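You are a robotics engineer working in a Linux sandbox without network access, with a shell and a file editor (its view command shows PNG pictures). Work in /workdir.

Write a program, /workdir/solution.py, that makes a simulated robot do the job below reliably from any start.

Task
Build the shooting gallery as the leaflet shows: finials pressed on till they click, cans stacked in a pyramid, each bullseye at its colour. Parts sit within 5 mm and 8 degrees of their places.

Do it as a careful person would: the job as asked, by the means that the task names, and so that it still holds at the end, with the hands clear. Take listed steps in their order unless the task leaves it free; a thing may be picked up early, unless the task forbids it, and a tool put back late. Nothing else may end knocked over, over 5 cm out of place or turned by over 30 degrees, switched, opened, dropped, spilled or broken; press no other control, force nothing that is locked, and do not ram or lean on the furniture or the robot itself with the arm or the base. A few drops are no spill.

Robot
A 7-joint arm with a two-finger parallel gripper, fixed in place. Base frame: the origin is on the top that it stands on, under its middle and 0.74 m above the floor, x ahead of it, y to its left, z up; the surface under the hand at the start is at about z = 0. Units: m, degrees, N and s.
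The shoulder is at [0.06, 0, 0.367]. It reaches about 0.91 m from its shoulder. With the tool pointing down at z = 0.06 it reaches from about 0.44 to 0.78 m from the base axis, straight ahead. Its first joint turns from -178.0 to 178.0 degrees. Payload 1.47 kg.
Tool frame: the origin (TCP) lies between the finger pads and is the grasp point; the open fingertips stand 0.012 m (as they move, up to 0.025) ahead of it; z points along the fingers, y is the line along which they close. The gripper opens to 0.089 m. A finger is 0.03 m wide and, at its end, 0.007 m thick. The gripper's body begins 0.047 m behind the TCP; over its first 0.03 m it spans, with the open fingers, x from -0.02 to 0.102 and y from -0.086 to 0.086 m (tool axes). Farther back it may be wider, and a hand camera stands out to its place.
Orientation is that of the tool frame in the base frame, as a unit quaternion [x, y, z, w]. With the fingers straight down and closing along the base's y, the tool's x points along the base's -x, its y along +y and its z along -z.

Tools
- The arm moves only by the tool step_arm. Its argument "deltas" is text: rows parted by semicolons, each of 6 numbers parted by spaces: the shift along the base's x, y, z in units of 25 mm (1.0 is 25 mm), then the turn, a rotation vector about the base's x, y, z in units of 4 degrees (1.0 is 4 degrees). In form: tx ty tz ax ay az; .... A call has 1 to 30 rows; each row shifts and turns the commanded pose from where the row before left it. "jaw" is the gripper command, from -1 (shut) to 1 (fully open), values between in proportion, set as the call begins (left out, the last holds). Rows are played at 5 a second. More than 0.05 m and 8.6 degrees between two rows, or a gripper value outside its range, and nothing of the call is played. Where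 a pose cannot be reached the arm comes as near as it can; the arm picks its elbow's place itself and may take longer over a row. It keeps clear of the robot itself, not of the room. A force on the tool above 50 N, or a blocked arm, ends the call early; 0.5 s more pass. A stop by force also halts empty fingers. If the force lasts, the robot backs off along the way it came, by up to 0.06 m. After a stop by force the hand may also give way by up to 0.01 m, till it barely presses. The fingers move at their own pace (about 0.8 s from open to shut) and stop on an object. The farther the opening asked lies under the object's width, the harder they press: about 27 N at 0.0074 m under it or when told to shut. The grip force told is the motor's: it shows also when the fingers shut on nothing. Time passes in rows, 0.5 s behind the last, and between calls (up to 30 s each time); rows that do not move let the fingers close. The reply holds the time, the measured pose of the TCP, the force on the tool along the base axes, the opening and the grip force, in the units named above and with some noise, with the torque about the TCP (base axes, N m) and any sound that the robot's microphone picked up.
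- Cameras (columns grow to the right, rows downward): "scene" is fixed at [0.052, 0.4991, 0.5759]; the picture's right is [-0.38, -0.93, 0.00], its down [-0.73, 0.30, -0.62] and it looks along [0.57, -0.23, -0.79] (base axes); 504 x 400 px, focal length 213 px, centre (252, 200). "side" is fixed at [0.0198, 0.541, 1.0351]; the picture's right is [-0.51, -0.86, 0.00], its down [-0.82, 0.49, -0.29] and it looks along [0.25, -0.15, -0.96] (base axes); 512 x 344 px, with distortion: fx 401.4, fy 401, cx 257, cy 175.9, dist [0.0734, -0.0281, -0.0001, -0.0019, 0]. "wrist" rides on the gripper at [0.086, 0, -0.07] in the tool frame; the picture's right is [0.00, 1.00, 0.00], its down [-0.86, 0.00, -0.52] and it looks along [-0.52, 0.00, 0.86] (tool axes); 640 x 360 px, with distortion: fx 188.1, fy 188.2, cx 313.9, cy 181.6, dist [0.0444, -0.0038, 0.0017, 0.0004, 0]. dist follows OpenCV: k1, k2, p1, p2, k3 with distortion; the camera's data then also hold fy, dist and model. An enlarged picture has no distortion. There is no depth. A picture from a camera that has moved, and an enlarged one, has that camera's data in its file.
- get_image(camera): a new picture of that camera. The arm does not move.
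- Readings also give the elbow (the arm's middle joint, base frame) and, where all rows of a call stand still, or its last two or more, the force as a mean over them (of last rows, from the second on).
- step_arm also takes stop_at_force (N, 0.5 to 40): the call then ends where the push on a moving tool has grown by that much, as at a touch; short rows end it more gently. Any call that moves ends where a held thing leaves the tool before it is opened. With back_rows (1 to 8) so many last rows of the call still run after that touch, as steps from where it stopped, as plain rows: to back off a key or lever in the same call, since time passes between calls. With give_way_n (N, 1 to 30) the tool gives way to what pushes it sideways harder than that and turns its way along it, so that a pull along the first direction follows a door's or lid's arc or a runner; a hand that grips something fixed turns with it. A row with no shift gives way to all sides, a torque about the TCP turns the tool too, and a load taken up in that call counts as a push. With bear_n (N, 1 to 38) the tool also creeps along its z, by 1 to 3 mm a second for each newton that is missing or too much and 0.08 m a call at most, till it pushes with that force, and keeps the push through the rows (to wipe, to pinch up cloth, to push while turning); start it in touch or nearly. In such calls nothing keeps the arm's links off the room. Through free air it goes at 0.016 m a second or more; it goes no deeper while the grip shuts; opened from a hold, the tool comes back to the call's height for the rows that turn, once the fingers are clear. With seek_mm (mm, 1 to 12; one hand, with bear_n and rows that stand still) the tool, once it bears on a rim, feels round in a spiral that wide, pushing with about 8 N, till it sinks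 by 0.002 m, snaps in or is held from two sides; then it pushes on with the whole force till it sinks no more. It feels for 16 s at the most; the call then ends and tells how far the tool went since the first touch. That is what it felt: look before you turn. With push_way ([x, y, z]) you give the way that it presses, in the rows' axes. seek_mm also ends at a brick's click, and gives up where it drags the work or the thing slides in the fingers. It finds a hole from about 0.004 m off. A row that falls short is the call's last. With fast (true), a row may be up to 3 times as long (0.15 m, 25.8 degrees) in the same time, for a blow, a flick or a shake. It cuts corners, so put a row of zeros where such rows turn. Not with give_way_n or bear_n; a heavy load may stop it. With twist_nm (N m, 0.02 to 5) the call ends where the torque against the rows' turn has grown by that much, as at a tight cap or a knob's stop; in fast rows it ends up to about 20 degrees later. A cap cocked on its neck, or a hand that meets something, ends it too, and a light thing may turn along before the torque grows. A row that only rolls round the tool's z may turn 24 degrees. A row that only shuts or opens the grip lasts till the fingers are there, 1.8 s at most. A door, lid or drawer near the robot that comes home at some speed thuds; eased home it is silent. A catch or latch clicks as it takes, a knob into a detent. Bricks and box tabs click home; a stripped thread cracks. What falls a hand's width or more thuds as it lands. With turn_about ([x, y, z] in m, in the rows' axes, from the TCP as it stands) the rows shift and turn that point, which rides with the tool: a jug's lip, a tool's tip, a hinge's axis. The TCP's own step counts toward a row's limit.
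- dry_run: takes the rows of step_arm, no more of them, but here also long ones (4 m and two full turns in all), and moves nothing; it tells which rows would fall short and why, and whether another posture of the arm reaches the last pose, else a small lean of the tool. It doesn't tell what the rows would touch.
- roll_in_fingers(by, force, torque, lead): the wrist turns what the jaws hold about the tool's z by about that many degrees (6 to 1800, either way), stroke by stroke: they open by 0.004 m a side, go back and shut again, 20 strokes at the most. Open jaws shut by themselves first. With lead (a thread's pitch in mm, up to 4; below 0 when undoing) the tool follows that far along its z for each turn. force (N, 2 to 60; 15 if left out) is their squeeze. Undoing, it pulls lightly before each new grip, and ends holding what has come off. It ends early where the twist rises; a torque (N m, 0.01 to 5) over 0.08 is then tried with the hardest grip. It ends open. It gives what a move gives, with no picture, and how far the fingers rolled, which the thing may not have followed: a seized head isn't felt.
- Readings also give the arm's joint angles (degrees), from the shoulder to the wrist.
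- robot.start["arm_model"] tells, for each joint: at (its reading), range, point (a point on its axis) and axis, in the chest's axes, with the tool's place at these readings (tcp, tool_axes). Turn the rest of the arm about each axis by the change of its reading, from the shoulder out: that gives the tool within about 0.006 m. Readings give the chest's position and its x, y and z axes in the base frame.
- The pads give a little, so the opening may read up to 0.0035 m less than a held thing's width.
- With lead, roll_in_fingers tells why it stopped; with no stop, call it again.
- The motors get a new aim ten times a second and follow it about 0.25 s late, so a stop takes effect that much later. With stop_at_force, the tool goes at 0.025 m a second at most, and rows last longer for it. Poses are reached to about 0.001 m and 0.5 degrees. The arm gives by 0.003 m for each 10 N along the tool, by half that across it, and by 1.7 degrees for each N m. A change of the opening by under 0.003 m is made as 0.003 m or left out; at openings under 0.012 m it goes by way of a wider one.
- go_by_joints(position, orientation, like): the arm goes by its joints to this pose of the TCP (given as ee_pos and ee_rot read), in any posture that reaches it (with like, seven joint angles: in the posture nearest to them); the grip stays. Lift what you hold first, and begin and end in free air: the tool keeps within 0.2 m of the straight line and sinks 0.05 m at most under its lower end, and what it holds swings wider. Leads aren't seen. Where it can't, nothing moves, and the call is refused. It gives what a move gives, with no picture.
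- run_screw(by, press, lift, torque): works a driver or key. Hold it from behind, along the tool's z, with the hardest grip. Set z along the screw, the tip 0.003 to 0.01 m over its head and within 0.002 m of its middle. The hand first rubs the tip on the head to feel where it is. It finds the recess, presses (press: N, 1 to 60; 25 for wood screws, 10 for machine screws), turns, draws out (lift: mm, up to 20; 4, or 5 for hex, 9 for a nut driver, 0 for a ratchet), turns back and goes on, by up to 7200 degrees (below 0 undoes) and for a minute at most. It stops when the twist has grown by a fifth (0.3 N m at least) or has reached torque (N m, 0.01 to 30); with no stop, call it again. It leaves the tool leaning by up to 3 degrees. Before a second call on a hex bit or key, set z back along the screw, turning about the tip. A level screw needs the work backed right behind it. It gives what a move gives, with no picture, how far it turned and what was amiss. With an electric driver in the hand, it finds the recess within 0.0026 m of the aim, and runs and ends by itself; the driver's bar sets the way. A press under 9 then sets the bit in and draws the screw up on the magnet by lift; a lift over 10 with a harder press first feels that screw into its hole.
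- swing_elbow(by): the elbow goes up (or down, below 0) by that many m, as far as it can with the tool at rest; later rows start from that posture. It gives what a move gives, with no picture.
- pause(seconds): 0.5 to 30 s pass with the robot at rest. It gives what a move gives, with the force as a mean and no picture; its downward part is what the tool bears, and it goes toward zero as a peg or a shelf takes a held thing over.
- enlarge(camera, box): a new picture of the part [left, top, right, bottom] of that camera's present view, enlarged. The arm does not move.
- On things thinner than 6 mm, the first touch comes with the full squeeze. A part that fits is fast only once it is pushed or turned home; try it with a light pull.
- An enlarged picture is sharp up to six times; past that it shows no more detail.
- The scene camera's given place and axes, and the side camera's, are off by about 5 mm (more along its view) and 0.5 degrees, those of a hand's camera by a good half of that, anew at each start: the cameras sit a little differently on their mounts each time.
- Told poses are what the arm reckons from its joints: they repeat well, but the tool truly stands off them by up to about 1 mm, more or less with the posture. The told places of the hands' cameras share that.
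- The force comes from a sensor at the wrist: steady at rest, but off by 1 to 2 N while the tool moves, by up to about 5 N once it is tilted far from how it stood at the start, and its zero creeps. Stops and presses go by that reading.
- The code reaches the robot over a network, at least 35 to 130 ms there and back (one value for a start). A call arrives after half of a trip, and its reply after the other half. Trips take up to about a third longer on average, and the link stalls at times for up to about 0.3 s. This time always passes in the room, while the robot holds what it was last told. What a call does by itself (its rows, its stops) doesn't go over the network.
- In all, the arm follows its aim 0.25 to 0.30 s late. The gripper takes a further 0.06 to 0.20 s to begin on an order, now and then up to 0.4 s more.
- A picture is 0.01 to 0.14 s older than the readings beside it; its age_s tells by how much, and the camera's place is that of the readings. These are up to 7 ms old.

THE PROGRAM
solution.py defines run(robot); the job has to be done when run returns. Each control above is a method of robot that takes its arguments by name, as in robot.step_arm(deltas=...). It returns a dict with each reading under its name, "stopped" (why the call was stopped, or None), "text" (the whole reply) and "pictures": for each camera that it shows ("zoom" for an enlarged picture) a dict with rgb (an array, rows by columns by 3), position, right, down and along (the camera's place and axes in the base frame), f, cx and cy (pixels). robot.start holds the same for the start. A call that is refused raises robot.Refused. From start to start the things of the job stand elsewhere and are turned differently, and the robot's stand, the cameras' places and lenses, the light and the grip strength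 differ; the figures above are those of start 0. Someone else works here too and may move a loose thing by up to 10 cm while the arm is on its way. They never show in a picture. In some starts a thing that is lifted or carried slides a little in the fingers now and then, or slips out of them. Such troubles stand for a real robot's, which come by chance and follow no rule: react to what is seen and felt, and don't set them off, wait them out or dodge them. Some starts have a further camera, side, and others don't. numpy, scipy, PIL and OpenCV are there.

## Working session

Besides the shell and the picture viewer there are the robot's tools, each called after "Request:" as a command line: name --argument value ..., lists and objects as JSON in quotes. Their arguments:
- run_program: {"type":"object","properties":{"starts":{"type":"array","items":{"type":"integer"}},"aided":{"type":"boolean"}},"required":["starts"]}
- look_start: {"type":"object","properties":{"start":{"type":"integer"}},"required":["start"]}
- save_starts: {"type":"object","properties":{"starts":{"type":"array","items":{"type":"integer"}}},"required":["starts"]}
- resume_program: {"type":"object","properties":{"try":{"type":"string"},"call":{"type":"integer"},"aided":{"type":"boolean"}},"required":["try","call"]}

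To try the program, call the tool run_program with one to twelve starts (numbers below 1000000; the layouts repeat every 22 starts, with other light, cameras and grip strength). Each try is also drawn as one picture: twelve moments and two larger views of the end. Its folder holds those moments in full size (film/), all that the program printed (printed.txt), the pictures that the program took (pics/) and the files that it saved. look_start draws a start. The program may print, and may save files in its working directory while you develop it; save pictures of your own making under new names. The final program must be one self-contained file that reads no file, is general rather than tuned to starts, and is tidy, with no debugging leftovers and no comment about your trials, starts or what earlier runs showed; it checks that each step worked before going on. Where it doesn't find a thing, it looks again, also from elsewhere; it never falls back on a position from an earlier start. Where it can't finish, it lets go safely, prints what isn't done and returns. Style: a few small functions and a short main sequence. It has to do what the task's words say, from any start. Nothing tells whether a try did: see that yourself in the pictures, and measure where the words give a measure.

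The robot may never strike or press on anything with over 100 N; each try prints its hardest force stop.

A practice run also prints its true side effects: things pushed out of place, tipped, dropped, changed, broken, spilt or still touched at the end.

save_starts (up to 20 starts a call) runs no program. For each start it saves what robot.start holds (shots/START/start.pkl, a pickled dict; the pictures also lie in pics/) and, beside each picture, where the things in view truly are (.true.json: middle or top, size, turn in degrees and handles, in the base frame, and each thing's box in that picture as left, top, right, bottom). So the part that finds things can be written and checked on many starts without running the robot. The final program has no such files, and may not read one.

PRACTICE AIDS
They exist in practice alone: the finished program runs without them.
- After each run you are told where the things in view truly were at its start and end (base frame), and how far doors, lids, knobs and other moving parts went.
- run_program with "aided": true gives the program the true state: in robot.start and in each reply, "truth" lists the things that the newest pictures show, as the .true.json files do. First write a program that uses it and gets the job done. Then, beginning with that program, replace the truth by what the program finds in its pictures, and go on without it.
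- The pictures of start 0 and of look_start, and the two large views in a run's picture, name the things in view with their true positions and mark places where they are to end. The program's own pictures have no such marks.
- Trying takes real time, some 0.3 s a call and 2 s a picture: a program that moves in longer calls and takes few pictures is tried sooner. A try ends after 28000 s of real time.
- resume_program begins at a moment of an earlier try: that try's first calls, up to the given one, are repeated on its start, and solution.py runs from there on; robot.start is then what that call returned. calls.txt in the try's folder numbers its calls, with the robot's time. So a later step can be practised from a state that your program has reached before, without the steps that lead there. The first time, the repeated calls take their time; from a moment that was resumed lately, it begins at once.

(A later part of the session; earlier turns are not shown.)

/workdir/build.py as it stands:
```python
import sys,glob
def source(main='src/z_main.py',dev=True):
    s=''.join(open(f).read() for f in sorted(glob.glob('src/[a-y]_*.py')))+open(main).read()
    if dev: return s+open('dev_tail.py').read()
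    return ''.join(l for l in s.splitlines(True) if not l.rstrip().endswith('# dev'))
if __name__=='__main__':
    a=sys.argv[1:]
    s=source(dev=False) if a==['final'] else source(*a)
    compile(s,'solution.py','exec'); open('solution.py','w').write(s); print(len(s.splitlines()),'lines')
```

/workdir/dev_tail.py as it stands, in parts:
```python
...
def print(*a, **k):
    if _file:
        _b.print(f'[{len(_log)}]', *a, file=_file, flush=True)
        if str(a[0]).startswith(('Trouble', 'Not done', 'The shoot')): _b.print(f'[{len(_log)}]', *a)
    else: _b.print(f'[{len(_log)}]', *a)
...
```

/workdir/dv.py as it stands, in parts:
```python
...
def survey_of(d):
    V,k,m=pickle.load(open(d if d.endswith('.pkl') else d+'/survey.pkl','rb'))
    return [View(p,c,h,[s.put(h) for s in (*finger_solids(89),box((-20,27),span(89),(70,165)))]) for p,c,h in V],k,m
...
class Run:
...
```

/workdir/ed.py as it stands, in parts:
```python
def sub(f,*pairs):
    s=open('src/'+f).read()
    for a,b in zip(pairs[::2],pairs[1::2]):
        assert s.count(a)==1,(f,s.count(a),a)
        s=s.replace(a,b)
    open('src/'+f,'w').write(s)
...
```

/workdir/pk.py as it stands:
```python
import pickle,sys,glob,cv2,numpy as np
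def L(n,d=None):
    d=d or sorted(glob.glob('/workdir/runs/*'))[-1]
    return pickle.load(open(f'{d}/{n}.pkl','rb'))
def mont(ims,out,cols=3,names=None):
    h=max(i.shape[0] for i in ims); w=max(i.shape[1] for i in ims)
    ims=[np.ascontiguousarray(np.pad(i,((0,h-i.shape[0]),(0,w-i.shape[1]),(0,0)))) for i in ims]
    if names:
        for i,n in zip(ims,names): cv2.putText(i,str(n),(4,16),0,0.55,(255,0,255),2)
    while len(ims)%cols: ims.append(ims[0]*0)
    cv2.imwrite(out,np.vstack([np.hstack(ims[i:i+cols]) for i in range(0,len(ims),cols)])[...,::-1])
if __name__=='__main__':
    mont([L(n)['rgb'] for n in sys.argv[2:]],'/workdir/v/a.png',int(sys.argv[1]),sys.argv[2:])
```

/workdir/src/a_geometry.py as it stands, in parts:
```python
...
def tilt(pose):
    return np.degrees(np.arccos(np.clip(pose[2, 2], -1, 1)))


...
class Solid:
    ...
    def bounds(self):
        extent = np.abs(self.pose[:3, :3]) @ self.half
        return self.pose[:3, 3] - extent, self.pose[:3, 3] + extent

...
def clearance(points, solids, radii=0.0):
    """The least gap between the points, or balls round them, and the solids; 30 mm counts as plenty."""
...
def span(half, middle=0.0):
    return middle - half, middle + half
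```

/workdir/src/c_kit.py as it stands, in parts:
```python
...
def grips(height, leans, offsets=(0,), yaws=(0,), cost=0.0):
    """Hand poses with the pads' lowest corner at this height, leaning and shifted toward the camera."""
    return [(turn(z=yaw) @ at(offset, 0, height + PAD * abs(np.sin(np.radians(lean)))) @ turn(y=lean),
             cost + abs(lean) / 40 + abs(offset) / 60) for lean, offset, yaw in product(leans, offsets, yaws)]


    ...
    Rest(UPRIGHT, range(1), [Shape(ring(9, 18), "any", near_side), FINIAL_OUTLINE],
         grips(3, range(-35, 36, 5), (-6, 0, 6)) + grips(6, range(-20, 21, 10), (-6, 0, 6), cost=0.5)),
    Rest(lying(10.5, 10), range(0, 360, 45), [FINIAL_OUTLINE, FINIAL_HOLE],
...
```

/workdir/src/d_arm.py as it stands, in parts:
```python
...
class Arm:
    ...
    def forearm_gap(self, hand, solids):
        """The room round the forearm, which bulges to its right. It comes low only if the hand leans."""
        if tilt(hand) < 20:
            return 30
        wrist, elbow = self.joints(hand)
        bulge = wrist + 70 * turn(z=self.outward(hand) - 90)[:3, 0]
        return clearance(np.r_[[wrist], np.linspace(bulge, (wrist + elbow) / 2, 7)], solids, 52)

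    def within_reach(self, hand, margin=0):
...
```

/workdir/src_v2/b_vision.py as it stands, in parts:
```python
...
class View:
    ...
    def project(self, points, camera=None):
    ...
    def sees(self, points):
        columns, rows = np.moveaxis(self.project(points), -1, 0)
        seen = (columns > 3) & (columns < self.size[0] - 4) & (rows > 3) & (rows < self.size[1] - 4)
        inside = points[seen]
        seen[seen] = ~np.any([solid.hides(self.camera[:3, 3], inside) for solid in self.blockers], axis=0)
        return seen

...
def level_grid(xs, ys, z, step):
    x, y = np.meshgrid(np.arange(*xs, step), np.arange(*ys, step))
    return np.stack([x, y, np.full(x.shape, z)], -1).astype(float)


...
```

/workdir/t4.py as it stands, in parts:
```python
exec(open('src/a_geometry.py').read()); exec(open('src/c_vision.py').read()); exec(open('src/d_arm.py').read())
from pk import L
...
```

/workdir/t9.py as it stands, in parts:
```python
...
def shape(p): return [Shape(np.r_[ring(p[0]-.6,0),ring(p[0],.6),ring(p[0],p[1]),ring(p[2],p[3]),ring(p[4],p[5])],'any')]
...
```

Request:
run_program --starts '[4,13,8,1,3,6]'

```text
start 4: the program ran to its end; ended at 152 s after 126 calls; force stops 0; side effects: none; picture: runs/017_start4/film.png
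truly, at the start (base frame, m): grooved post middle [0.605, -0.373, 0.086], turned -180.0 degrees; grooved post middle [0.185, -0.373, 0.086], turned 0.0 degrees; green back slat middle [0.395, -0.36, 0.029], turned 180.0 degrees; teal back slat middle [0.73, -0.263, 0.029], turned -90.0 degrees; blue back slat middle [0.395, -0.4, 0.029], turned 180.0 degrees; red roof beam middle [0.06, -0.263, 0.017], turned -90.0 degrees; yellow bullseye middle [0.67, -0.173, 0.043], turned 180.0 degrees; red bullseye middle [0.598, -0.273, 0.043], turned 180.0 degrees; blue bullseye middle [0.67, -0.273, 0.043], turned 180.0 degrees; green bullseye middle [0.598, -0.173, 0.043], turned 180.0 degrees; orange toy can middle [0.18, -0.318, 0.025], turned 58.0 degrees; orange toy can middle [0.121, -0.348, 0.025], turned -93.0 degrees; orange toy can middle [0.192, -0.228, 0.025], turned 180.0 degrees; orange toy can middle [0.126, -0.228, 0.025], turned 180.0 degrees; orange toy can middle [0.192, -0.158, 0.025], turned 180.0 degrees; orange toy can middle [0.126, -0.158, 0.025], turned 180.0 degrees
truly, at the end (base frame, m): grooved post middle [0.605, -0.373, 0.086], turned -180.0 degrees; grooved post middle [0.185, -0.373, 0.086], turned 0.0 degrees; green back slat middle [0.395, -0.36, 0.029], turned 180.0 degrees; teal back slat middle [0.73, -0.263, 0.029], turned -90.0 degrees; blue back slat middle [0.395, -0.4, 0.029], turned 180.0 degrees; red roof beam middle [0.06, -0.263, 0.017], turned -90.0 degrees; yellow bullseye middle [0.67, -0.173, 0.043], turned 180.0 degrees; red bullseye middle [0.598, -0.273, 0.043], turned 180.0 degrees; blue bullseye middle [0.67, -0.273, 0.043], turned 180.0 degrees; green bullseye middle [0.598, -0.173, 0.043], turned 180.0 degrees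; orange toy can middle [0.18, -0.318, 0.025], turned 58.0 degrees; orange toy can middle [0.121, -0.348, 0.025], turned -93.0 degrees; orange toy can middle [0.192, -0.228, 0.025], turned 180.0 degrees; orange toy can middle [0.126, -0.228, 0.025], turned 180.0 degrees; orange toy can middle [0.192, -0.158, 0.025], turned 180.0 degrees; orange toy can middle [0.126, -0.158, 0.025], turned 180.0 degrees
[42] Trouble with the wood post: there is no free way for the hand
[69] Trouble with the wood post: there is no free way for the hand
[97] Trouble with the wood post: there is no free way for the hand
[125] Trouble with the wood post: there is no free way for the hand
[126] Not done: wood post, wood post, green slat, teal slat, blue slat, red beam, white finial, white finial, orange can, orange can, orange can, orange can, orange can, orange can, yellow bullseye, red bullseye, blue bullseye, green bullseye
calls 126 pictures 56 real s 72

start 13: the program ran to its end; ended at 1098 s after 571 calls; force stops 0; side effects: none; picture: runs/017_start13/film.png
truly, at the start (base frame, m): grooved post middle [0.555, -0.423, 0.086], turned -180.0 degrees; grooved post middle [0.135, -0.423, 0.086], turned 0.0 degrees; green back slat middle [0.345, -0.41, 0.029], turned -180.0 degrees; teal back slat middle [0.68, -0.313, 0.029], turned -90.0 degrees; blue back slat middle [0.345, -0.45, 0.029], turned -180.0 degrees; red roof beam middle [0.01, -0.313, 0.017], turned -90.0 degrees; yellow bullseye middle [0.62, -0.223, 0.043], turned -180.0 degrees; red bullseye middle [0.548, -0.323, 0.043], turned -180.0 degrees; blue bullseye middle [0.62, -0.323, 0.043], turned -180.0 degrees; green bullseye middle [0.548, -0.223, 0.043], turned -180.0 degrees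; orange toy can middle [0.142, -0.348, 0.025], turned -180.0 degrees; orange toy can middle [0.056, -0.323, 0.025], turned -67.0 degrees; orange toy can middle [0.156, -0.253, 0.025], turned -54.0 degrees; orange toy can middle [0.076, -0.278, 0.025], turned -180.0 degrees; orange toy can middle [0.142, -0.208, 0.025], turned -180.0 degrees; orange toy can middle [0.076, -0.208, 0.025], turned -180.0 degrees
truly, at the end (base frame, m): grooved post middle [0.465, -0.342, 0.089], turned -180.0 degrees; grooved post middle [0.225, -0.342, 0.089], turned 0.0 degrees; green back slat middle [0.345, -0.342, 0.047], turned 180.0 degrees; teal back slat middle [0.346, -0.342, 0.083], turned 0.0 degrees; blue back slat middle [0.347, -0.342, 0.119], turned -180.0 degrees; red roof beam middle [0.346, -0.342, 0.145], turned 0.0 degrees; yellow bullseye middle [0.62, -0.223, 0.043], turned 180.0 degrees; red bullseye middle [0.548, -0.323, 0.043], turned 180.0 degrees; blue bullseye middle [0.62, -0.323, 0.043], turned 180.0 degrees; green bullseye middle [0.548, -0.223, 0.043], turned 180.0 degrees; orange toy can middle [0.142, -0.348, 0.025], turned 180.0 degrees; orange toy can middle [0.056, -0.323, 0.025], turned -67.0 degrees; orange toy can middle [0.156, -0.253, 0.025], turned -54.0 degrees; orange toy can middle [0.076, -0.278, 0.025], turned 180.0 degrees; orange toy can middle [0.142, -0.208, 0.025], turned 180.0 degrees; orange toy can middle [0.076, -0.208, 0.025], turned 180.0 degrees
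[322] Trouble with the white finial: the arm was stopped in row 19: the held thing left the tool
[376] Trouble with the white finial: there is no free way for the hand
[429] Trouble with the white finial: there is no free way for the hand
[512] Trouble with the white finial: the arm was stopped in row 6: the held thing left the tool
[570] Trouble with the white finial: there is no free way for the hand
[571] Not done: white finial, white finial, orange can, orange can, orange can, orange can, orange can, orange can, yellow bullseye, red bullseye, blue bullseye, green bullseye
calls 571 pictures 138 real s 640

start 8: the program ran to its end; ended at 1358 s after 754 calls; force stops 0; side effects: none; picture: runs/017_start8/film.png
truly, at the start (base frame, m): grooved post middle [0.727, 0.129, 0.086], turned -135.0 degrees; grooved post middle [0.43, -0.168, 0.086], turned 45.0 degrees; green back slat middle [0.569, -0.011, 0.029], turned -135.0 degrees; teal back slat middle [0.738, 0.295, 0.029], turned -45.0 degrees; blue back slat middle [0.597, -0.039, 0.029], turned -135.0 degrees; red roof beam middle [0.264, -0.179, 0.017], turned -45.0 degrees; yellow bullseye middle [0.632, 0.316, 0.043], turned -135.0 degrees; red bullseye middle [0.651, 0.194, 0.043], turned -135.0 degrees; blue bullseye middle [0.702, 0.245, 0.043], turned -135.0 degrees; green bullseye middle [0.581, 0.265, 0.043], turned -135.0 degrees; orange toy can middle [0.455, -0.115, 0.025], turned 148.0 degrees; orange toy can middle [0.354, -0.106, 0.025], turned -58.0 degrees; orange toy can middle [0.325, -0.031, 0.025], turned 42.0 degrees; orange toy can middle [0.301, -0.132, 0.025], turned -131.0 degrees; orange toy can middle [0.283, -0.011, 0.025], turned -135.0 degrees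; orange toy can middle [0.236, -0.058, 0.025], turned -135.0 degrees
truly, at the end (base frame, m): grooved post middle [0.606, 0.122, 0.089], turned -135.0 degrees; grooved post middle [0.436, -0.048, 0.089], turned 45.0 degrees; green back slat middle [0.522, 0.037, 0.047], turned -135.0 degrees; teal back slat middle [0.521, 0.037, 0.083], turned 45.0 degrees; blue back slat middle [0.521, 0.036, 0.119], turned -135.0 degrees; red roof beam middle [0.522, 0.037, 0.145], turned 45.0 degrees; yellow bullseye middle [0.51, 0.177, 0.046], turned -135.0 degrees; red bullseye middle [0.468, 0.134, 0.046], turned -135.0 degrees; blue bullseye middle [0.425, 0.091, 0.046], turned -135.0 degrees; green bullseye middle [0.383, 0.049, 0.046], turned -135.0 degrees; orange toy can middle [0.461, 0.056, 0.061], turned -82.0 degrees; orange toy can middle [0.502, 0.097, 0.061], turned 62.0 degrees; orange toy can middle [0.471, 0.067, 0.089], turned -163.0 degrees; orange toy can middle [0.492, 0.087, 0.089], turned -31.0 degrees; orange toy can middle [0.482, 0.077, 0.061], turned -125.0 degrees; orange toy can middle [0.482, 0.077, 0.117], turned -165.0 degrees
[434] Trouble with the orange can: it is not where it should be
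[754] The shooting gallery is built.
calls 754 pictures 123 real s 682

start 1: the program ran to its end; ended at 150 s after 126 calls; force stops 0; side effects: none; picture: runs/017_start1/film.png
truly, at the start (base frame, m): grooved post middle [0.605, -0.373, 0.086], turned -180.0 degrees; grooved post middle [0.185, -0.373, 0.086], turned 0.0 degrees; green back slat middle [0.395, -0.36, 0.029], turned -180.0 degrees; teal back slat middle [0.73, -0.263, 0.029], turned -90.0 degrees; blue back slat middle [0.395, -0.4, 0.029], turned -180.0 degrees; red roof beam middle [0.06, -0.263, 0.017], turned -90.0 degrees; yellow bullseye middle [0.67, -0.173, 0.043], turned -180.0 degrees; red bullseye middle [0.598, -0.273, 0.043], turned -180.0 degrees; blue bullseye middle [0.67, -0.273, 0.043], turned -180.0 degrees; green bullseye middle [0.598, -0.173, 0.043], turned -180.0 degrees; orange toy can middle [0.219, -0.304, 0.025], turned 105.0 degrees; orange toy can middle [0.144, -0.311, 0.025], turned -109.0 degrees; orange toy can middle [0.192, -0.228, 0.025], turned -180.0 degrees; orange toy can middle [0.126, -0.228, 0.025], turned -180.0 degrees; orange toy can middle [0.192, -0.158, 0.025], turned -180.0 degrees; orange toy can middle [0.126, -0.158, 0.025], turned -180.0 degrees
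truly, at the end (base frame, m): grooved post middle [0.605, -0.373, 0.086], turned -180.0 degrees; grooved post middle [0.185, -0.373, 0.086], turned 0.0 degrees; green back slat middle [0.395, -0.36, 0.029], turned -180.0 degrees; teal back slat middle [0.73, -0.263, 0.029], turned -90.0 degrees; blue back slat middle [0.395, -0.4, 0.029], turned -180.0 degrees; red roof beam middle [0.06, -0.263, 0.017], turned -90.0 degrees; yellow bullseye middle [0.67, -0.173, 0.043], turned -180.0 degrees; red bullseye middle [0.598, -0.273, 0.043], turned -180.0 degrees; blue bullseye middle [0.67, -0.273, 0.043], turned -180.0 degrees; green bullseye middle [0.598, -0.173, 0.043], turned -180.0 degrees; orange toy can middle [0.219, -0.304, 0.025], turned 105.0 degrees; orange toy can middle [0.144, -0.311, 0.025], turned -109.0 degrees; orange toy can middle [0.192, -0.228, 0.025], turned -180.0 degrees; orange toy can middle [0.126, -0.228, 0.025], turned -180.0 degrees; orange toy can middle [0.192, -0.158, 0.025], turned -180.0 degrees; orange toy can middle [0.126, -0.158, 0.025], turned -180.0 degrees
[41] Trouble with the wood post: there is no free way for the hand
[69] Trouble with the wood post: there is no free way for the hand
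[97] Trouble with the wood post: there is no free way for the hand
[125] Trouble with the wood post: there is no free way for the hand
[126] Not done: wood post, wood post, green slat, teal slat, blue slat, red beam, white finial, white finial, orange can, orange can, orange can, orange can, orange can, orange can, yellow bullseye, red bullseye, blue bullseye, green bullseye
calls 126 pictures 56 real s 71

start 3: the program ran to its end; ended at 1250 s after 692 calls; force stops 0; side effects: none; picture: runs/017_start3/film.png
truly, at the start (base frame, m): grooved post middle [0.605, -0.423, 0.086], turned -180.0 degrees; grooved post middle [0.185, -0.423, 0.086], turned 0.0 degrees; green back slat middle [0.395, -0.41, 0.029], turned 180.0 degrees; teal back slat middle [0.73, -0.313, 0.029], turned -90.0 degrees; blue back slat middle [0.395, -0.45, 0.029], turned 180.0 degrees; red roof beam middle [0.06, -0.313, 0.017], turned -90.0 degrees; yellow bullseye middle [0.67, -0.223, 0.043], turned 180.0 degrees; red bullseye middle [0.598, -0.323, 0.043], turned 180.0 degrees; blue bullseye middle [0.67, -0.323, 0.043], turned 180.0 degrees; green bullseye middle [0.598, -0.223, 0.043], turned 180.0 degrees; orange toy can middle [0.186, -0.334, 0.025], turned 135.0 degrees; orange toy can middle [0.123, -0.372, 0.025], turned 180.0 degrees; orange toy can middle [0.192, -0.278, 0.025], turned 180.0 degrees; orange toy can middle [0.126, -0.278, 0.025], turned 180.0 degrees; orange toy can middle [0.192, -0.208, 0.025], turned 180.0 degrees; orange toy can middle [0.126, -0.208, 0.025], turned 180.0 degrees
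truly, at the end (base frame, m): grooved post middle [0.515, -0.342, 0.089], turned -180.0 degrees; grooved post middle [0.275, -0.342, 0.089], turned 0.0 degrees; green back slat middle [0.396, -0.342, 0.047], turned -180.0 degrees; teal back slat middle [0.396, -0.342, 0.083], turned 0.0 degrees; blue back slat middle [0.395, -0.342, 0.119], turned -180.0 degrees; red roof beam middle [0.395, -0.341, 0.145], turned 0.0 degrees; yellow bullseye middle [0.485, -0.236, 0.046], turned -180.0 degrees; red bullseye middle [0.425, -0.236, 0.046], turned 180.0 degrees; blue bullseye middle [0.365, -0.236, 0.046], turned -180.0 degrees; green bullseye middle [0.305, -0.236, 0.046], turned -180.0 degrees; orange toy can middle [0.366, -0.286, 0.061], turned 135.0 degrees; orange toy can middle [0.395, -0.286, 0.117], turned 169.0 degrees; orange toy can middle [0.424, -0.286, 0.061], turned -177.0 degrees; orange toy can middle [0.381, -0.286, 0.089], turned 87.0 degrees; orange toy can middle [0.396, -0.287, 0.061], turned -170.0 degrees; orange toy can middle [0.41, -0.286, 0.089], turned -80.0 degrees
[303] Trouble with the orange can: it is not where it should be
[448] Trouble with the orange can: the arm was stopped in row 12: the held thing left the tool
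[692] The shooting gallery is built.
calls 692 pictures 135 real s 623

start 6: the program ran to its end; ended at 1210 s after 639 calls; force stops 0; side effects: none; picture: runs/017_start6/film.png
truly, at the start (base frame, m): grooved post middle [0.605, -0.423, 0.086], turned -180.0 degrees; grooved post middle [0.185, -0.423, 0.086], turned 0.0 degrees; green back slat middle [0.395, -0.41, 0.029], turned 180.0 degrees; teal back slat middle [0.73, -0.313, 0.029], turned -90.0 degrees; blue back slat middle [0.395, -0.45, 0.029], turned 180.0 degrees; red roof beam middle [0.06, -0.313, 0.017], turned -90.0 degrees; yellow bullseye middle [0.67, -0.223, 0.043], turned 180.0 degrees; red bullseye middle [0.598, -0.323, 0.043], turned 180.0 degrees; blue bullseye middle [0.67, -0.323, 0.043], turned 180.0 degrees; green bullseye middle [0.598, -0.223, 0.043], turned 180.0 degrees; orange toy can middle [0.217, -0.329, 0.025], turned 101.0 degrees; orange toy can middle [0.114, -0.34, 0.025], turned -3.0 degrees; orange toy can middle [0.192, -0.278, 0.025], turned 180.0 degrees; orange toy can middle [0.126, -0.278, 0.025], turned 180.0 degrees; orange toy can middle [0.192, -0.208, 0.025], turned 180.0 degrees; orange toy can middle [0.126, -0.208, 0.025], turned 180.0 degrees
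truly, at the end (base frame, m): grooved post middle [0.515, -0.342, 0.089], turned -180.0 degrees; grooved post middle [0.275, -0.342, 0.089], turned 0.0 degrees; green back slat middle [0.395, -0.342, 0.047], turned -180.0 degrees; teal back slat middle [0.394, -0.342, 0.083], turned 0.0 degrees; blue back slat middle [0.395, -0.342, 0.119], turned -180.0 degrees; red roof beam middle [0.396, -0.342, 0.145], turned 0.0 degrees; yellow bullseye middle [0.485, -0.236, 0.046], turned -179.0 degrees; red bullseye middle [0.425, -0.236, 0.046], turned 180.0 degrees; blue bullseye middle [0.365, -0.236, 0.046], turned -180.0 degrees; green bullseye middle [0.305, -0.236, 0.046], turned -180.0 degrees; orange toy can middle [0.365, -0.287, 0.061], turned -39.0 degrees; orange toy can middle [0.41, -0.286, 0.089], turned 108.0 degrees; orange toy can middle [0.395, -0.287, 0.061], turned -29.0 degrees; orange toy can middle [0.38, -0.286, 0.089], turned 100.0 degrees; orange toy can middle [0.424, -0.287, 0.061], turned -49.0 degrees; orange toy can middle [0.395, -0.285, 0.117], turned 163.0 degrees
[416] Trouble with the orange can: it is not where it should be
[639] The shooting gallery is built.
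calls 639 pictures 119 real s 602
```

```bash
cd /workdir && grep -E "travel|Trouble" runs/017_start4/log.txt | head -10 | cut -c1-120; echo; for s in 8:434 3:303 6:416; do d=${s%:*}; n=${s#*:}; grep -B5 -m1 "Trouble" runs/017_start$d/log.txt | cut -c1-200; echo; done; awk '/finial/{f=1} f' runs/017_start13/log.txt | grep -v -E "travel|elbow|find (can|bull|slat|post|beam)" | grep -E "finial|\!|closed|lifted|unflip" | cut -c1-210 | head -40
```

```text
[18] travel 0 0 1.0 30 [-270.    -61.03  211.32]
[22] travel 0 0 1.0 30 [-270.    118.97  211.32]
[26] travel 0 0 1.0 30 [-90.   118.97 211.32]
[30] travel 0 0 1.0 30 [-90.   -61.03 211.32]
[34] travel 0 15 1.0 5.2 [ 67.3  -53.24 211.32]
[38] travel 0 15 1.0 5.7 [ 90.   118.97 211.32]
[42] travel 55 255 -4.89 -4.9 [270.   118.97 211.32]
[42] Trouble with the wood post: there is no free way for the hand
[43] travel 0 0 1.0 30 [-270.    -61.03  211.32]
[48] travel 0 0 1.0 30 [-270.    118.97  211.32]

[430] sight finial [-0.18  0.03  0.92 -0.38  0.01  0.  ] 0.92 [] 0
[430] RESULT finial white [-0.18  0.03  0.92 -0.38  0.01  0.  ]
[430] plan can orange rest 0 cost 0.8 grip [  -3.    -5.2    6.1   10.5    6.  -119.6] pick [181. -36.   6.] yaw -180 tilt 10 roll 0 83 seat
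[431] travel 0 0 1.0 15.6 [181.22 -36.14  41.13]
[434] sight can [0. 0. 0. 0. 0. 0.] 0.0 [0. 0. 0. 0.] 0
[434] Trouble with the orange can: it is not where it should be

[296] RESULT finial white [ 0.39  0.37  0.38 -0.4   0.06  0.  ]
[296] plan can orange rest 0 cost 0.6 grip [ -0.    0.    7.5  14.4 -10.1 109.3] pick [203. -10.   7.] yaw 60 tilt 15 roll 0 64 seat
[297] travel 0 0 1.0 15.2 [203.2  -10.49  42.3 ]
[301] elbow [-55. -31.   0. 154.  -9.  50.  70.] [-60. -30.   5. 154. -15.  50.  74.] 548.2
[303] sight can [  8.74 -18.09  12.54 -87.98  54.94  87.98] 0.03 [0. 0. 0. 0.] 1
[303] Trouble with the orange can: it is not where it should be

[411] sight can [ 0.41  0.02  0.07 -0.    0.    0.  ] 0.83 [] 0
[411] RESULT can orange [ 0.41  0.02  0.07 -0.    0.    0.  ]
[411] plan can orange rest 0 cost 2.2 grip [  -5.2   -3.    12.3   45.4   12.2 -143.9] pick [267. -75.  13.] yaw 110 tilt 35 roll 0 172 seat
[412] travel 0 0 1.0 18.0 [267.18 -74.67  47.79]
[416] sight can [ 1.49 -7.62  0.48 -0.   -0.    0.  ] 0.22 [0.22 0.07 0.06 0.05] 0
[416] Trouble with the orange can: it is not where it should be

[55] find finial white 0.93 rest 0 [283. 113.   0.  -0.   0.  -0.] 1:0.67 1:0.67 1:0.67 rivals 7
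[55] find finial white 1.00 rest 2 [-347.  212.  -11.    0.   -0.   22.] 2:1.00 2:1.00 2:1.00 rivals 4
[55] plan finial white rest 2 cost 4.5 grip [  4.9   7.9   9.5 131.5  96.7 -75.9] pick [-355.  218.   -1.] yaw 137 tilt 30 roll 0 10 [-256.29 -178.71    9.49]
[61] sight finial [-0.22  0.65  0.02 -0.   -0.   -1.43] 0.97 [0.5  0.39 0.37 0.25] 2
[68] closed 20.9 [ 0.1   0.07 -0.43] [0.1, 0.2, 0.1] [-0.02, 0.0, -0.07] 20.1
[69] lifted 20.9 [-0.1, 0.2, -0.2] [-0.03, -0.03, -0.06]
[96] closed 28.1 [-0.47  0.34  0.49] [-0.1, 0.1, 0.5] [0.0, -0.01, 0.01] 20.3
[97] lifted 28.1 [0.0, -0.1, -0.1] [0.02, 0.01, -0.01]
[125] closed 23.9 [ 0.74  0.26 -0.32] [-0.1, -0.2, 0.7] [0.01, -0.02, 0.0] 20.1
[126] lifted 23.9 [-0.1, 0.0, -0.2] [-0.01, 0.03, 0.0]
[153] closed 6.1 [ 1.07 -0.37  0.66] [0.2, -0.2, 0.3] [0.0, 0.01, -0.02] 19.4
[154] lifted 6.1 [-0.2, -0.2, -0.6] [0.03, -0.05, 0.0]
[184] closed 6.1 [-1.04 -0.63 -0.52] [-0.7, 0.1, 0.3] [-0.01, -0.03, 0.01] 19.3
[185] lifted 6.1 [-0.4, 0.0, -0.4] [0.0, -0.07, -0.02]
[214] closed 6.1 [ 0.68 -0.75 -0.23] [0.0, 0.0, 0.5] [-0.06, 0.01, 0.03] 19.3
[215] lifted 6.1 [0.0, 0.1, -0.3] [-0.01, -0.02, 0.0]
[241] closed 28.1 [ 0.68  0.34 -0.09] [0.1, 0.6, 2.0] [-0.22, 0.0, -0.05] 19.4
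[242] lifted 28.1 [-0.2, -0.1, -0.3] [0.06, -0.05, -0.01]
[257] plan finial white rest 2 cost 1.9 grip [  -2.7    0.    20.3   -0.  -140.    -0. ] pick [-265. -170.   -7.] yaw 135 tilt 10 roll 0 110 [-260.   -185.     -0.34]
[262] sight finial [ -2.86   4.7    0.68 -11.78 -28.43  43.95] 0.98 [0.78 0.61 0.61 0.55] 3
[262] plan finial white rest 3 cost 2.1 grip [  0.5   0.    8.5 166.3  -0.  -68.9] pick [-259. -174.    2.] yaw 100 tilt 45 roll 0 177 [-110.   -175.      1.92]
[269] sight finial [ 0.47  0.17  0.12  0.    0.   -0.  ] 0.94 [] 3
[273] closed 19.8 [ 0.23 -0.01 -0.04] [-0.1, 0.1, 0.1] [-0.07, -0.05, -0.11] 19.7
[274] lifted 19.8 [0.1, 0.1, 0.1] [0.0, -0.03, -0.11]
[287] plan finial white rest 1 cost 5.2 grip [ -1.9   0.3   4.  -65.3   5.7 157.7] pick [-106. -175.    1.] yaw 180 tilt 45 roll 0 103 [-100.   -175.     -2.58]
[291] sight finial [-0.45  0.46  0.19  0.   -0.    0.59] 0.99 [] 1
[296] closed 20.5 [-0.05 -0.12  0.38] [0.3, -0.4, 0.1] [0.08, 0.0, 0.05] 20.1
[297] lifted 20.5 [0.1, 0.0, -0.4] [0.04, -0.09, -0.01]
[306] plan finial white rest 0 cost 0.9 grip [  0.   0.   6.   0.   0. 140.] pick [-100. -175.   -5.] yaw 160 tilt 0 roll 0 182 seat
[310] sight finial [4.82 3.08 0.18 0.   0.   0.  ] 0.95 [] 0
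[310] plan finial white rest 0 cost 0.9 grip [  0.   0.   6.   0.   0. 140.] pick [ -95. -172.   -5.] yaw 160 tilt 0 roll 0 178 seat
[313] sight finial [-0.07 -0.2   0.06  0.    0.    0.  ] 0.98 [] 0
[320] closed 20.9 [0.15 0.04 0.42] [-0.3, -0.1, 0.4] [0.02, -0.05, -0.01] 20.1
[321] lifted 20.9 [-0.2, 0.1, 0.2] [0.0, -0.03, -0.01]
[322]   ! step_arm {'stopped': 'stopped in row 19: the held thing left the tool; the commanded pose is', 'heard': 'thud'}
[322] Trouble with the white finial: the arm was stopped in row 19: the held thing left the tool
[364] find finial white 0.97 rest 0 [283. 113.   0.  -0.  -0.   0.] 1:0.68 1:0.64 1:0.63 rivals 2
[376] Trouble with the white finial: there is no free way for the hand
[416] find finial white 0.94 rest 0 [283. 113.   0.  -0.  -0.  -0.] 1:0.65 1:0.63 1:0.61 rivals 2
[429] Trouble with the white finial: there is no free way for the handgrep: warning: stray \ before !
```

```bash
cd /workdir && cat > t.py <<'EOF'
from dv import *
ims=[];names=[]
for s,n in ((8,434),(3,303),(6,416)):
    ims.append(cv2.imread(f'runs/017_start{s}/o{n:04d}.jpg')[...,::-1]); names.append(f'{s}:{n}')
for s,n in ((8,434),(3,303),(6,416)):
    print(s); os.system(f"grep 'find can' runs/017_start{s}/log.txt | head -12 | cut -c1-72")
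r=Run('runs/017_start13')
for n in (61,262,313): ims.append(cv2.imread(f'runs/017_start13/o{n:04d}.jpg')[...,::-1]); names.append(f'13:{n}')
mont(ims,'v/a.png',3,names)
os.system("grep -E '^.(32[0-9]|3[6-9][0-9]|4[0-9][0-9]|5[0-9][0-9])\\]' runs/017_start13/log.txt | grep -v -E 'find (can|bull)|elbow|travel 0 .* (1.0|0.9)' | cut -c1-170 | head -40")
EOF
python3 t.py
```

```text
[50] find can orange 0.91 rest 0 [275.  18.   0.  -0.  -0.  -0.] 1:0.35 
[50] find can orange 0.90 rest 0 [269. -80.   0.   0.  -0.   0.] 1:0.34 
[50] find can orange 0.88 rest 0 [203. -80.  -0.  -0.  -0.   0.] 1:0.30 
[50] find can orange 0.92 rest 0 [154. 115.   0.  -0.  -0.  -0.] 1:0.31 
[50] find can orange 0.89 rest 0 [187. -36.  -0.  -0.  -0.  -0.] 1:0.32 
[50] find can orange 0.84 rest 0 [220.  37.   0.  -0.  -0.  -0.] 1:0.25 
[473] find can orange 0.96 rest 0 [272. -17.   0.  -0.  -0.  -0.] 1:0.35
[473] find can orange 0.93 rest 0 [275.  18.   1.  -0.  -0.  -0.] 1:0.36
[473] find can orange 0.91 rest 0 [269. -80.   0.   0.  -0.   0.] 1:0.35
[473] find can orange 0.83 rest 0 [154. 115.   1.  -0.   0.  -0.] 1:0.28
[473] find can orange 0.91 rest 0 [203. -80.   0.  -0.  -0.   0.] 1:0.32
[473] find can orange 0.85 rest 0 [220.  37.   1.  -0.  -0.  -0.] 1:0.26
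[54] find can orange 0.97 rest 0 [269. -11.  -0.  -0.  -0.   0.] 1:0.39 
[54] find can orange 0.88 rest 0 [269. -81.   0.   0.  -0.   0.] 1:0.40 
[54] find can orange 0.93 rest 0 [273.  84.  -1.   0.   0.  -0.] 1:0.28 
[54] find can orange 0.95 rest 0 [203. -81.  -0.  -0.  -0.   0.] 1:0.30 
[54] find can orange 0.87 rest 0 [209.  45.  -0.  -0.  -0.  -0.] 1:0.25 
[54] find can orange 0.86 rest 0 [203. -11.  -0.   0.  -0.   0.] 1:0.35 
[343] find can orange 0.97 rest 0 [269. -11.   0.  -0.  -0.   0.] 1:0.36
[343] find can orange 0.86 rest 0 [269. -80.   0.  -0.  -0.  -0.] 1:0.40
[343] find can orange 0.92 rest 0 [272.  84.  -0.   0.  -0.  -0.] 1:0.29
[343] find can orange 0.88 rest 0 [228. -55.   0.  -0.  -0.   0.] 1:0.37
[343] find can orange 0.91 rest 0 [203. -80.   0.  -0.  -0.   0.] 1:0.31
[343] find can orange 0.86 rest 0 [209.  46.  -0.  -0.  -0.  -0.] 1:0.24
[55] find can orange 0.99 rest 0 [269. -11.   0.  -0.  -0.   0.] 1:0.39 
[55] find can orange 0.88 rest 0 [269. -80.   0.   0.  -0.  -0.] 1:0.35 
[55] find can orange 0.90 rest 0 [281.  51.   0.  -0.  -0.   0.] 1:0.27 
[55] find can orange 0.88 rest 0 [203. -80.   0.  -0.  -0.   0.] 1:0.39 
[55] find can orange 0.82 rest 0 [178.  40.   0.  -0.  -0.   0.] 1:0.26 
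[55] find can orange 0.78 rest 0 [203. -10.   0.   0.  -0.   0.] 1:0.38 
[465] find can orange 0.94 rest 0 [293. -28.   0.   0.  -0.  -0.] 1:0.40
[465] find can orange 0.93 rest 0 [281.  52.  -0.  -0.  -0.   0.] 1:0.30
[320] closed 20.9 [0.15 0.04 0.42] [-0.3, -0.1, 0.4] [0.02, -0.05, -0.01] 20.1
[321] lifted 20.9 [-0.2, 0.1, 0.2] [0.0, -0.03, -0.01]
[322]   ! step_arm {'stopped': 'stopped in row 19: the held thing left the tool; the commanded pose is', 'heard': 'thud'}
[322] Trouble with the white finial: the arm was stopped in row 19: the held thing left the tool
[364] find finial white 0.97 rest 0 [283. 113.   0.  -0.  -0.   0.] 1:0.68 1:0.64 1:0.63 rivals 2
[376] travel 55 255 -4.8 -4.8 [  24.22 -188.06  211.32]
[376] Trouble with the white finial: there is no free way for the hand
[416] find finial white 0.94 rest 0 [283. 113.   0.  -0.  -0.  -0.] 1:0.65 1:0.63 1:0.61 rivals 2
[429] travel 55 255 -5.17 -5.2 [  24.67 -188.38  211.32]
[429] Trouble with the white finial: there is no free way for the hand
[470] find finial white 0.94 rest 0 [283. 113.   0.  -0.  -0.  -0.] 1:0.73 1:0.71 1:0.62 rivals 2
[483] inspect finial white -211 199 1:0.41 1:0.34 1:0.33 1:0.32 1:0.32
[493] inspect finial white -270 -234 1:0.94 1:0.94 1:0.94 1:0.56 1:0.56
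[493] find finial white 0.94 rest 1 [-271. -230.  -11.    0.    0.   79.] 1:0.94 1:0.94 1:0.56 rivals 0
[493] plan finial white rest 1 cost 3.5 grip [ -1.9   0.3   4.  -65.3   5.7 157.7] pick [-272. -236.    1.] yaw -101 tilt 45 roll 0 123 [-100.   -175.     -2.58]
[500] sight finial [-0.05  0.49  0.24  0.   -0.    0.08] 0.99 [] 1
[507] closed 20.5 [-0.46 -0.25 -0.1 ] [-0.3, -0.5, 0.6] [0.01, -0.03, 0.08] 19.9
[508] lifted 20.5 [-0.7, -0.8, 0.6] [0.07, -0.08, 0.05]
[512]   ! step_arm {'stopped': 'stopped in row 6: the held thing left the tool; the commanded pose is '}
[512] Trouble with the white finial: the arm was stopped in row 6: the held thing left the tool
[556] find finial white 0.97 rest 0 [283. 113.   0.  -0.  -0.  -0.] 1:0.68 1:0.66 1:0.64 rivals 3
[567] inspect finial white -211 199 1:0.41 1:0.36 1:0.33 1:0.33 1:0.30
[570] travel 55 255 -4.16 -4.2 [  23.43 -188.04  211.32]
[570] Trouble with the white finial: there is no free way for the hand
[571] Not done: white finial, white finial, orange can, orange can, orange can, orange can, orange can, orange can, yellow bullseye, red bullseye, blue bullseye, green bu
8
3
6
```

View /workdir/v/a.png

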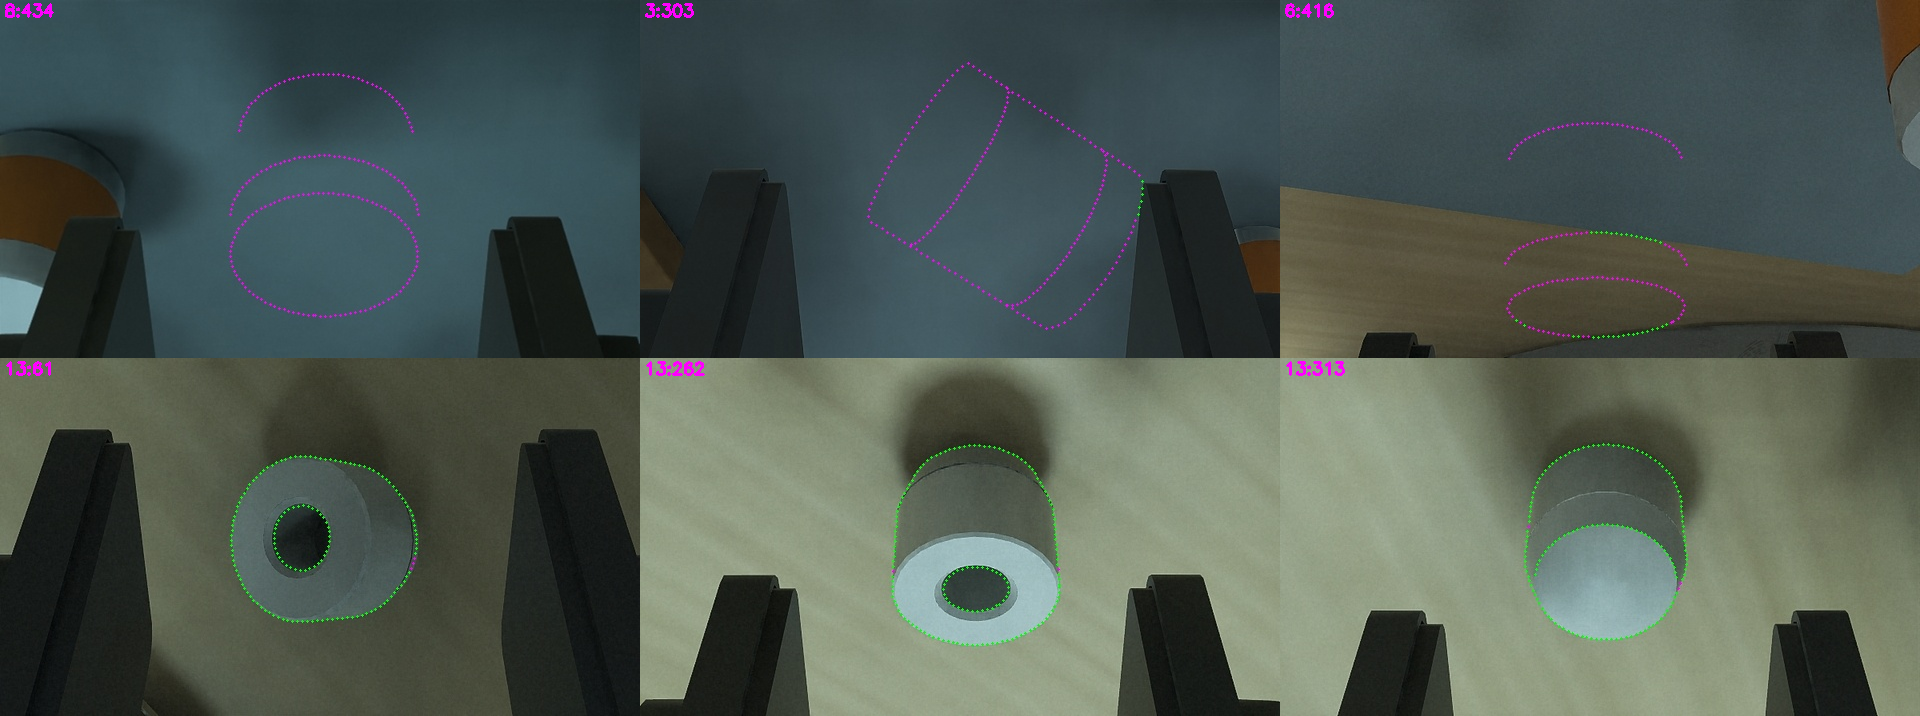

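```bash
cd /workdir && cat > t.py <<'EOF'
from ed import *
sub('d_arm.py','''        if tilt(hand) < 20:
            return 30
''','''        if tilt(hand) < 22:
            return 30
''','''        return clearance(np.r_[[wrist], np.linspace(bulge, (wrist + elbow) / 2, 7)], solids, 52)
''','''        low = [solid for solid in solids if solid.bounds[1][2] < 300]
        return clearance(np.r_[[wrist], np.linspace(bulge, (wrist + elbow) / 2, 7)], low, 52)
''')
sub('c_kit.py','grips(6, range(-20, 21, 10), (-6, 0, 6), cost=0.5)','grips(6, range(-20, 21, 10), (-6, 0, 6), cost=1.5)')
EOF
python3 t.py; python3 t7.py -q 5 2>&1 | tail -4; cat > t17.py <<'EOF'
from dv import *
V,k,m=survey_of(sys.argv[1]); grid=level_grid(span(600),(-420,400),0,1.0)
acc=np.zeros(grid.shape); w=np.zeros(grid.shape[:2])
for v in V:
    px=v.project(grid).astype(np.float32); ok=v.sees(grid); d=v.camera[:3,3]-grid
    q=ok*(d[...,2]/norm(d,axis=-1))**12*v.picture['f']**2
    im=cv2.remap(v.picture['rgb'],px[...,0],px[...,1],cv2.INTER_LINEAR); b=q>w; acc[b]=im[b]; w[b]=q[b]
cv2.imwrite('v/a.png',acc[::-1,:,::-1].astype(np.uint8))
EOF
python3 t17.py runs/017_start13; grep -E '^.(50[0-9]|51[0-9])\]' runs/017_start13/log.txt | cut -c1-150
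```

```text
start 5 [-263.04 -244.7   356.  ]
slat teal r 0 c1.0 | pick [-336.   46.    7.] yaw 90 tilt 5 st 63 gap 6.7 | place seat yaw 0 tilt 5 gap 6.6 0.5s  route(55,15,0.99,3.0)
[500] sight finial [-0.05  0.49  0.24  0.   -0.    0.08] 0.99 [] 1
[507] closed 20.5 [-0.46 -0.25 -0.1 ] [-0.3, -0.5, 0.6] [0.01, -0.03, 0.08] 19.9
[508] lifted 20.5 [-0.7, -0.8, 0.6] [0.07, -0.08, 0.05]
[508] travel 0 0 1.0 18.3 [-102.32 -174.59   31.2 ]
[510] elbow [ -7.  32.  -2. 128.  32.  27. -59.] [  4.  29. -13. 129.  16.  24. -48.] 972.0
[511] elbow [-10.  29.   0. 129.  16.  24. -48.] [ -3.  28.  -8. 129.  10.  23. -43.] 973.1
[512]   ! step_arm {'stopped': 'stopped in row 6: the held thing left the tool; the commanded pose is '}
[512] Trouble with the white finial: the arm was stopped in row 6: the held thing left the tool
[514] travel 0 0 1.0 30 [-270.    -61.03  211.32]
[517] elbow [-15.  28.  -5. 100.  -7.  49.  78.] [ -4.  26. -13. 100. -18.  51.  85.] 988.1
[518] elbow [-17.  26.   0. 100. -18.  51.  85.] [-12.  25.  -4. 100. -22.  52.  88.] 989.2
```

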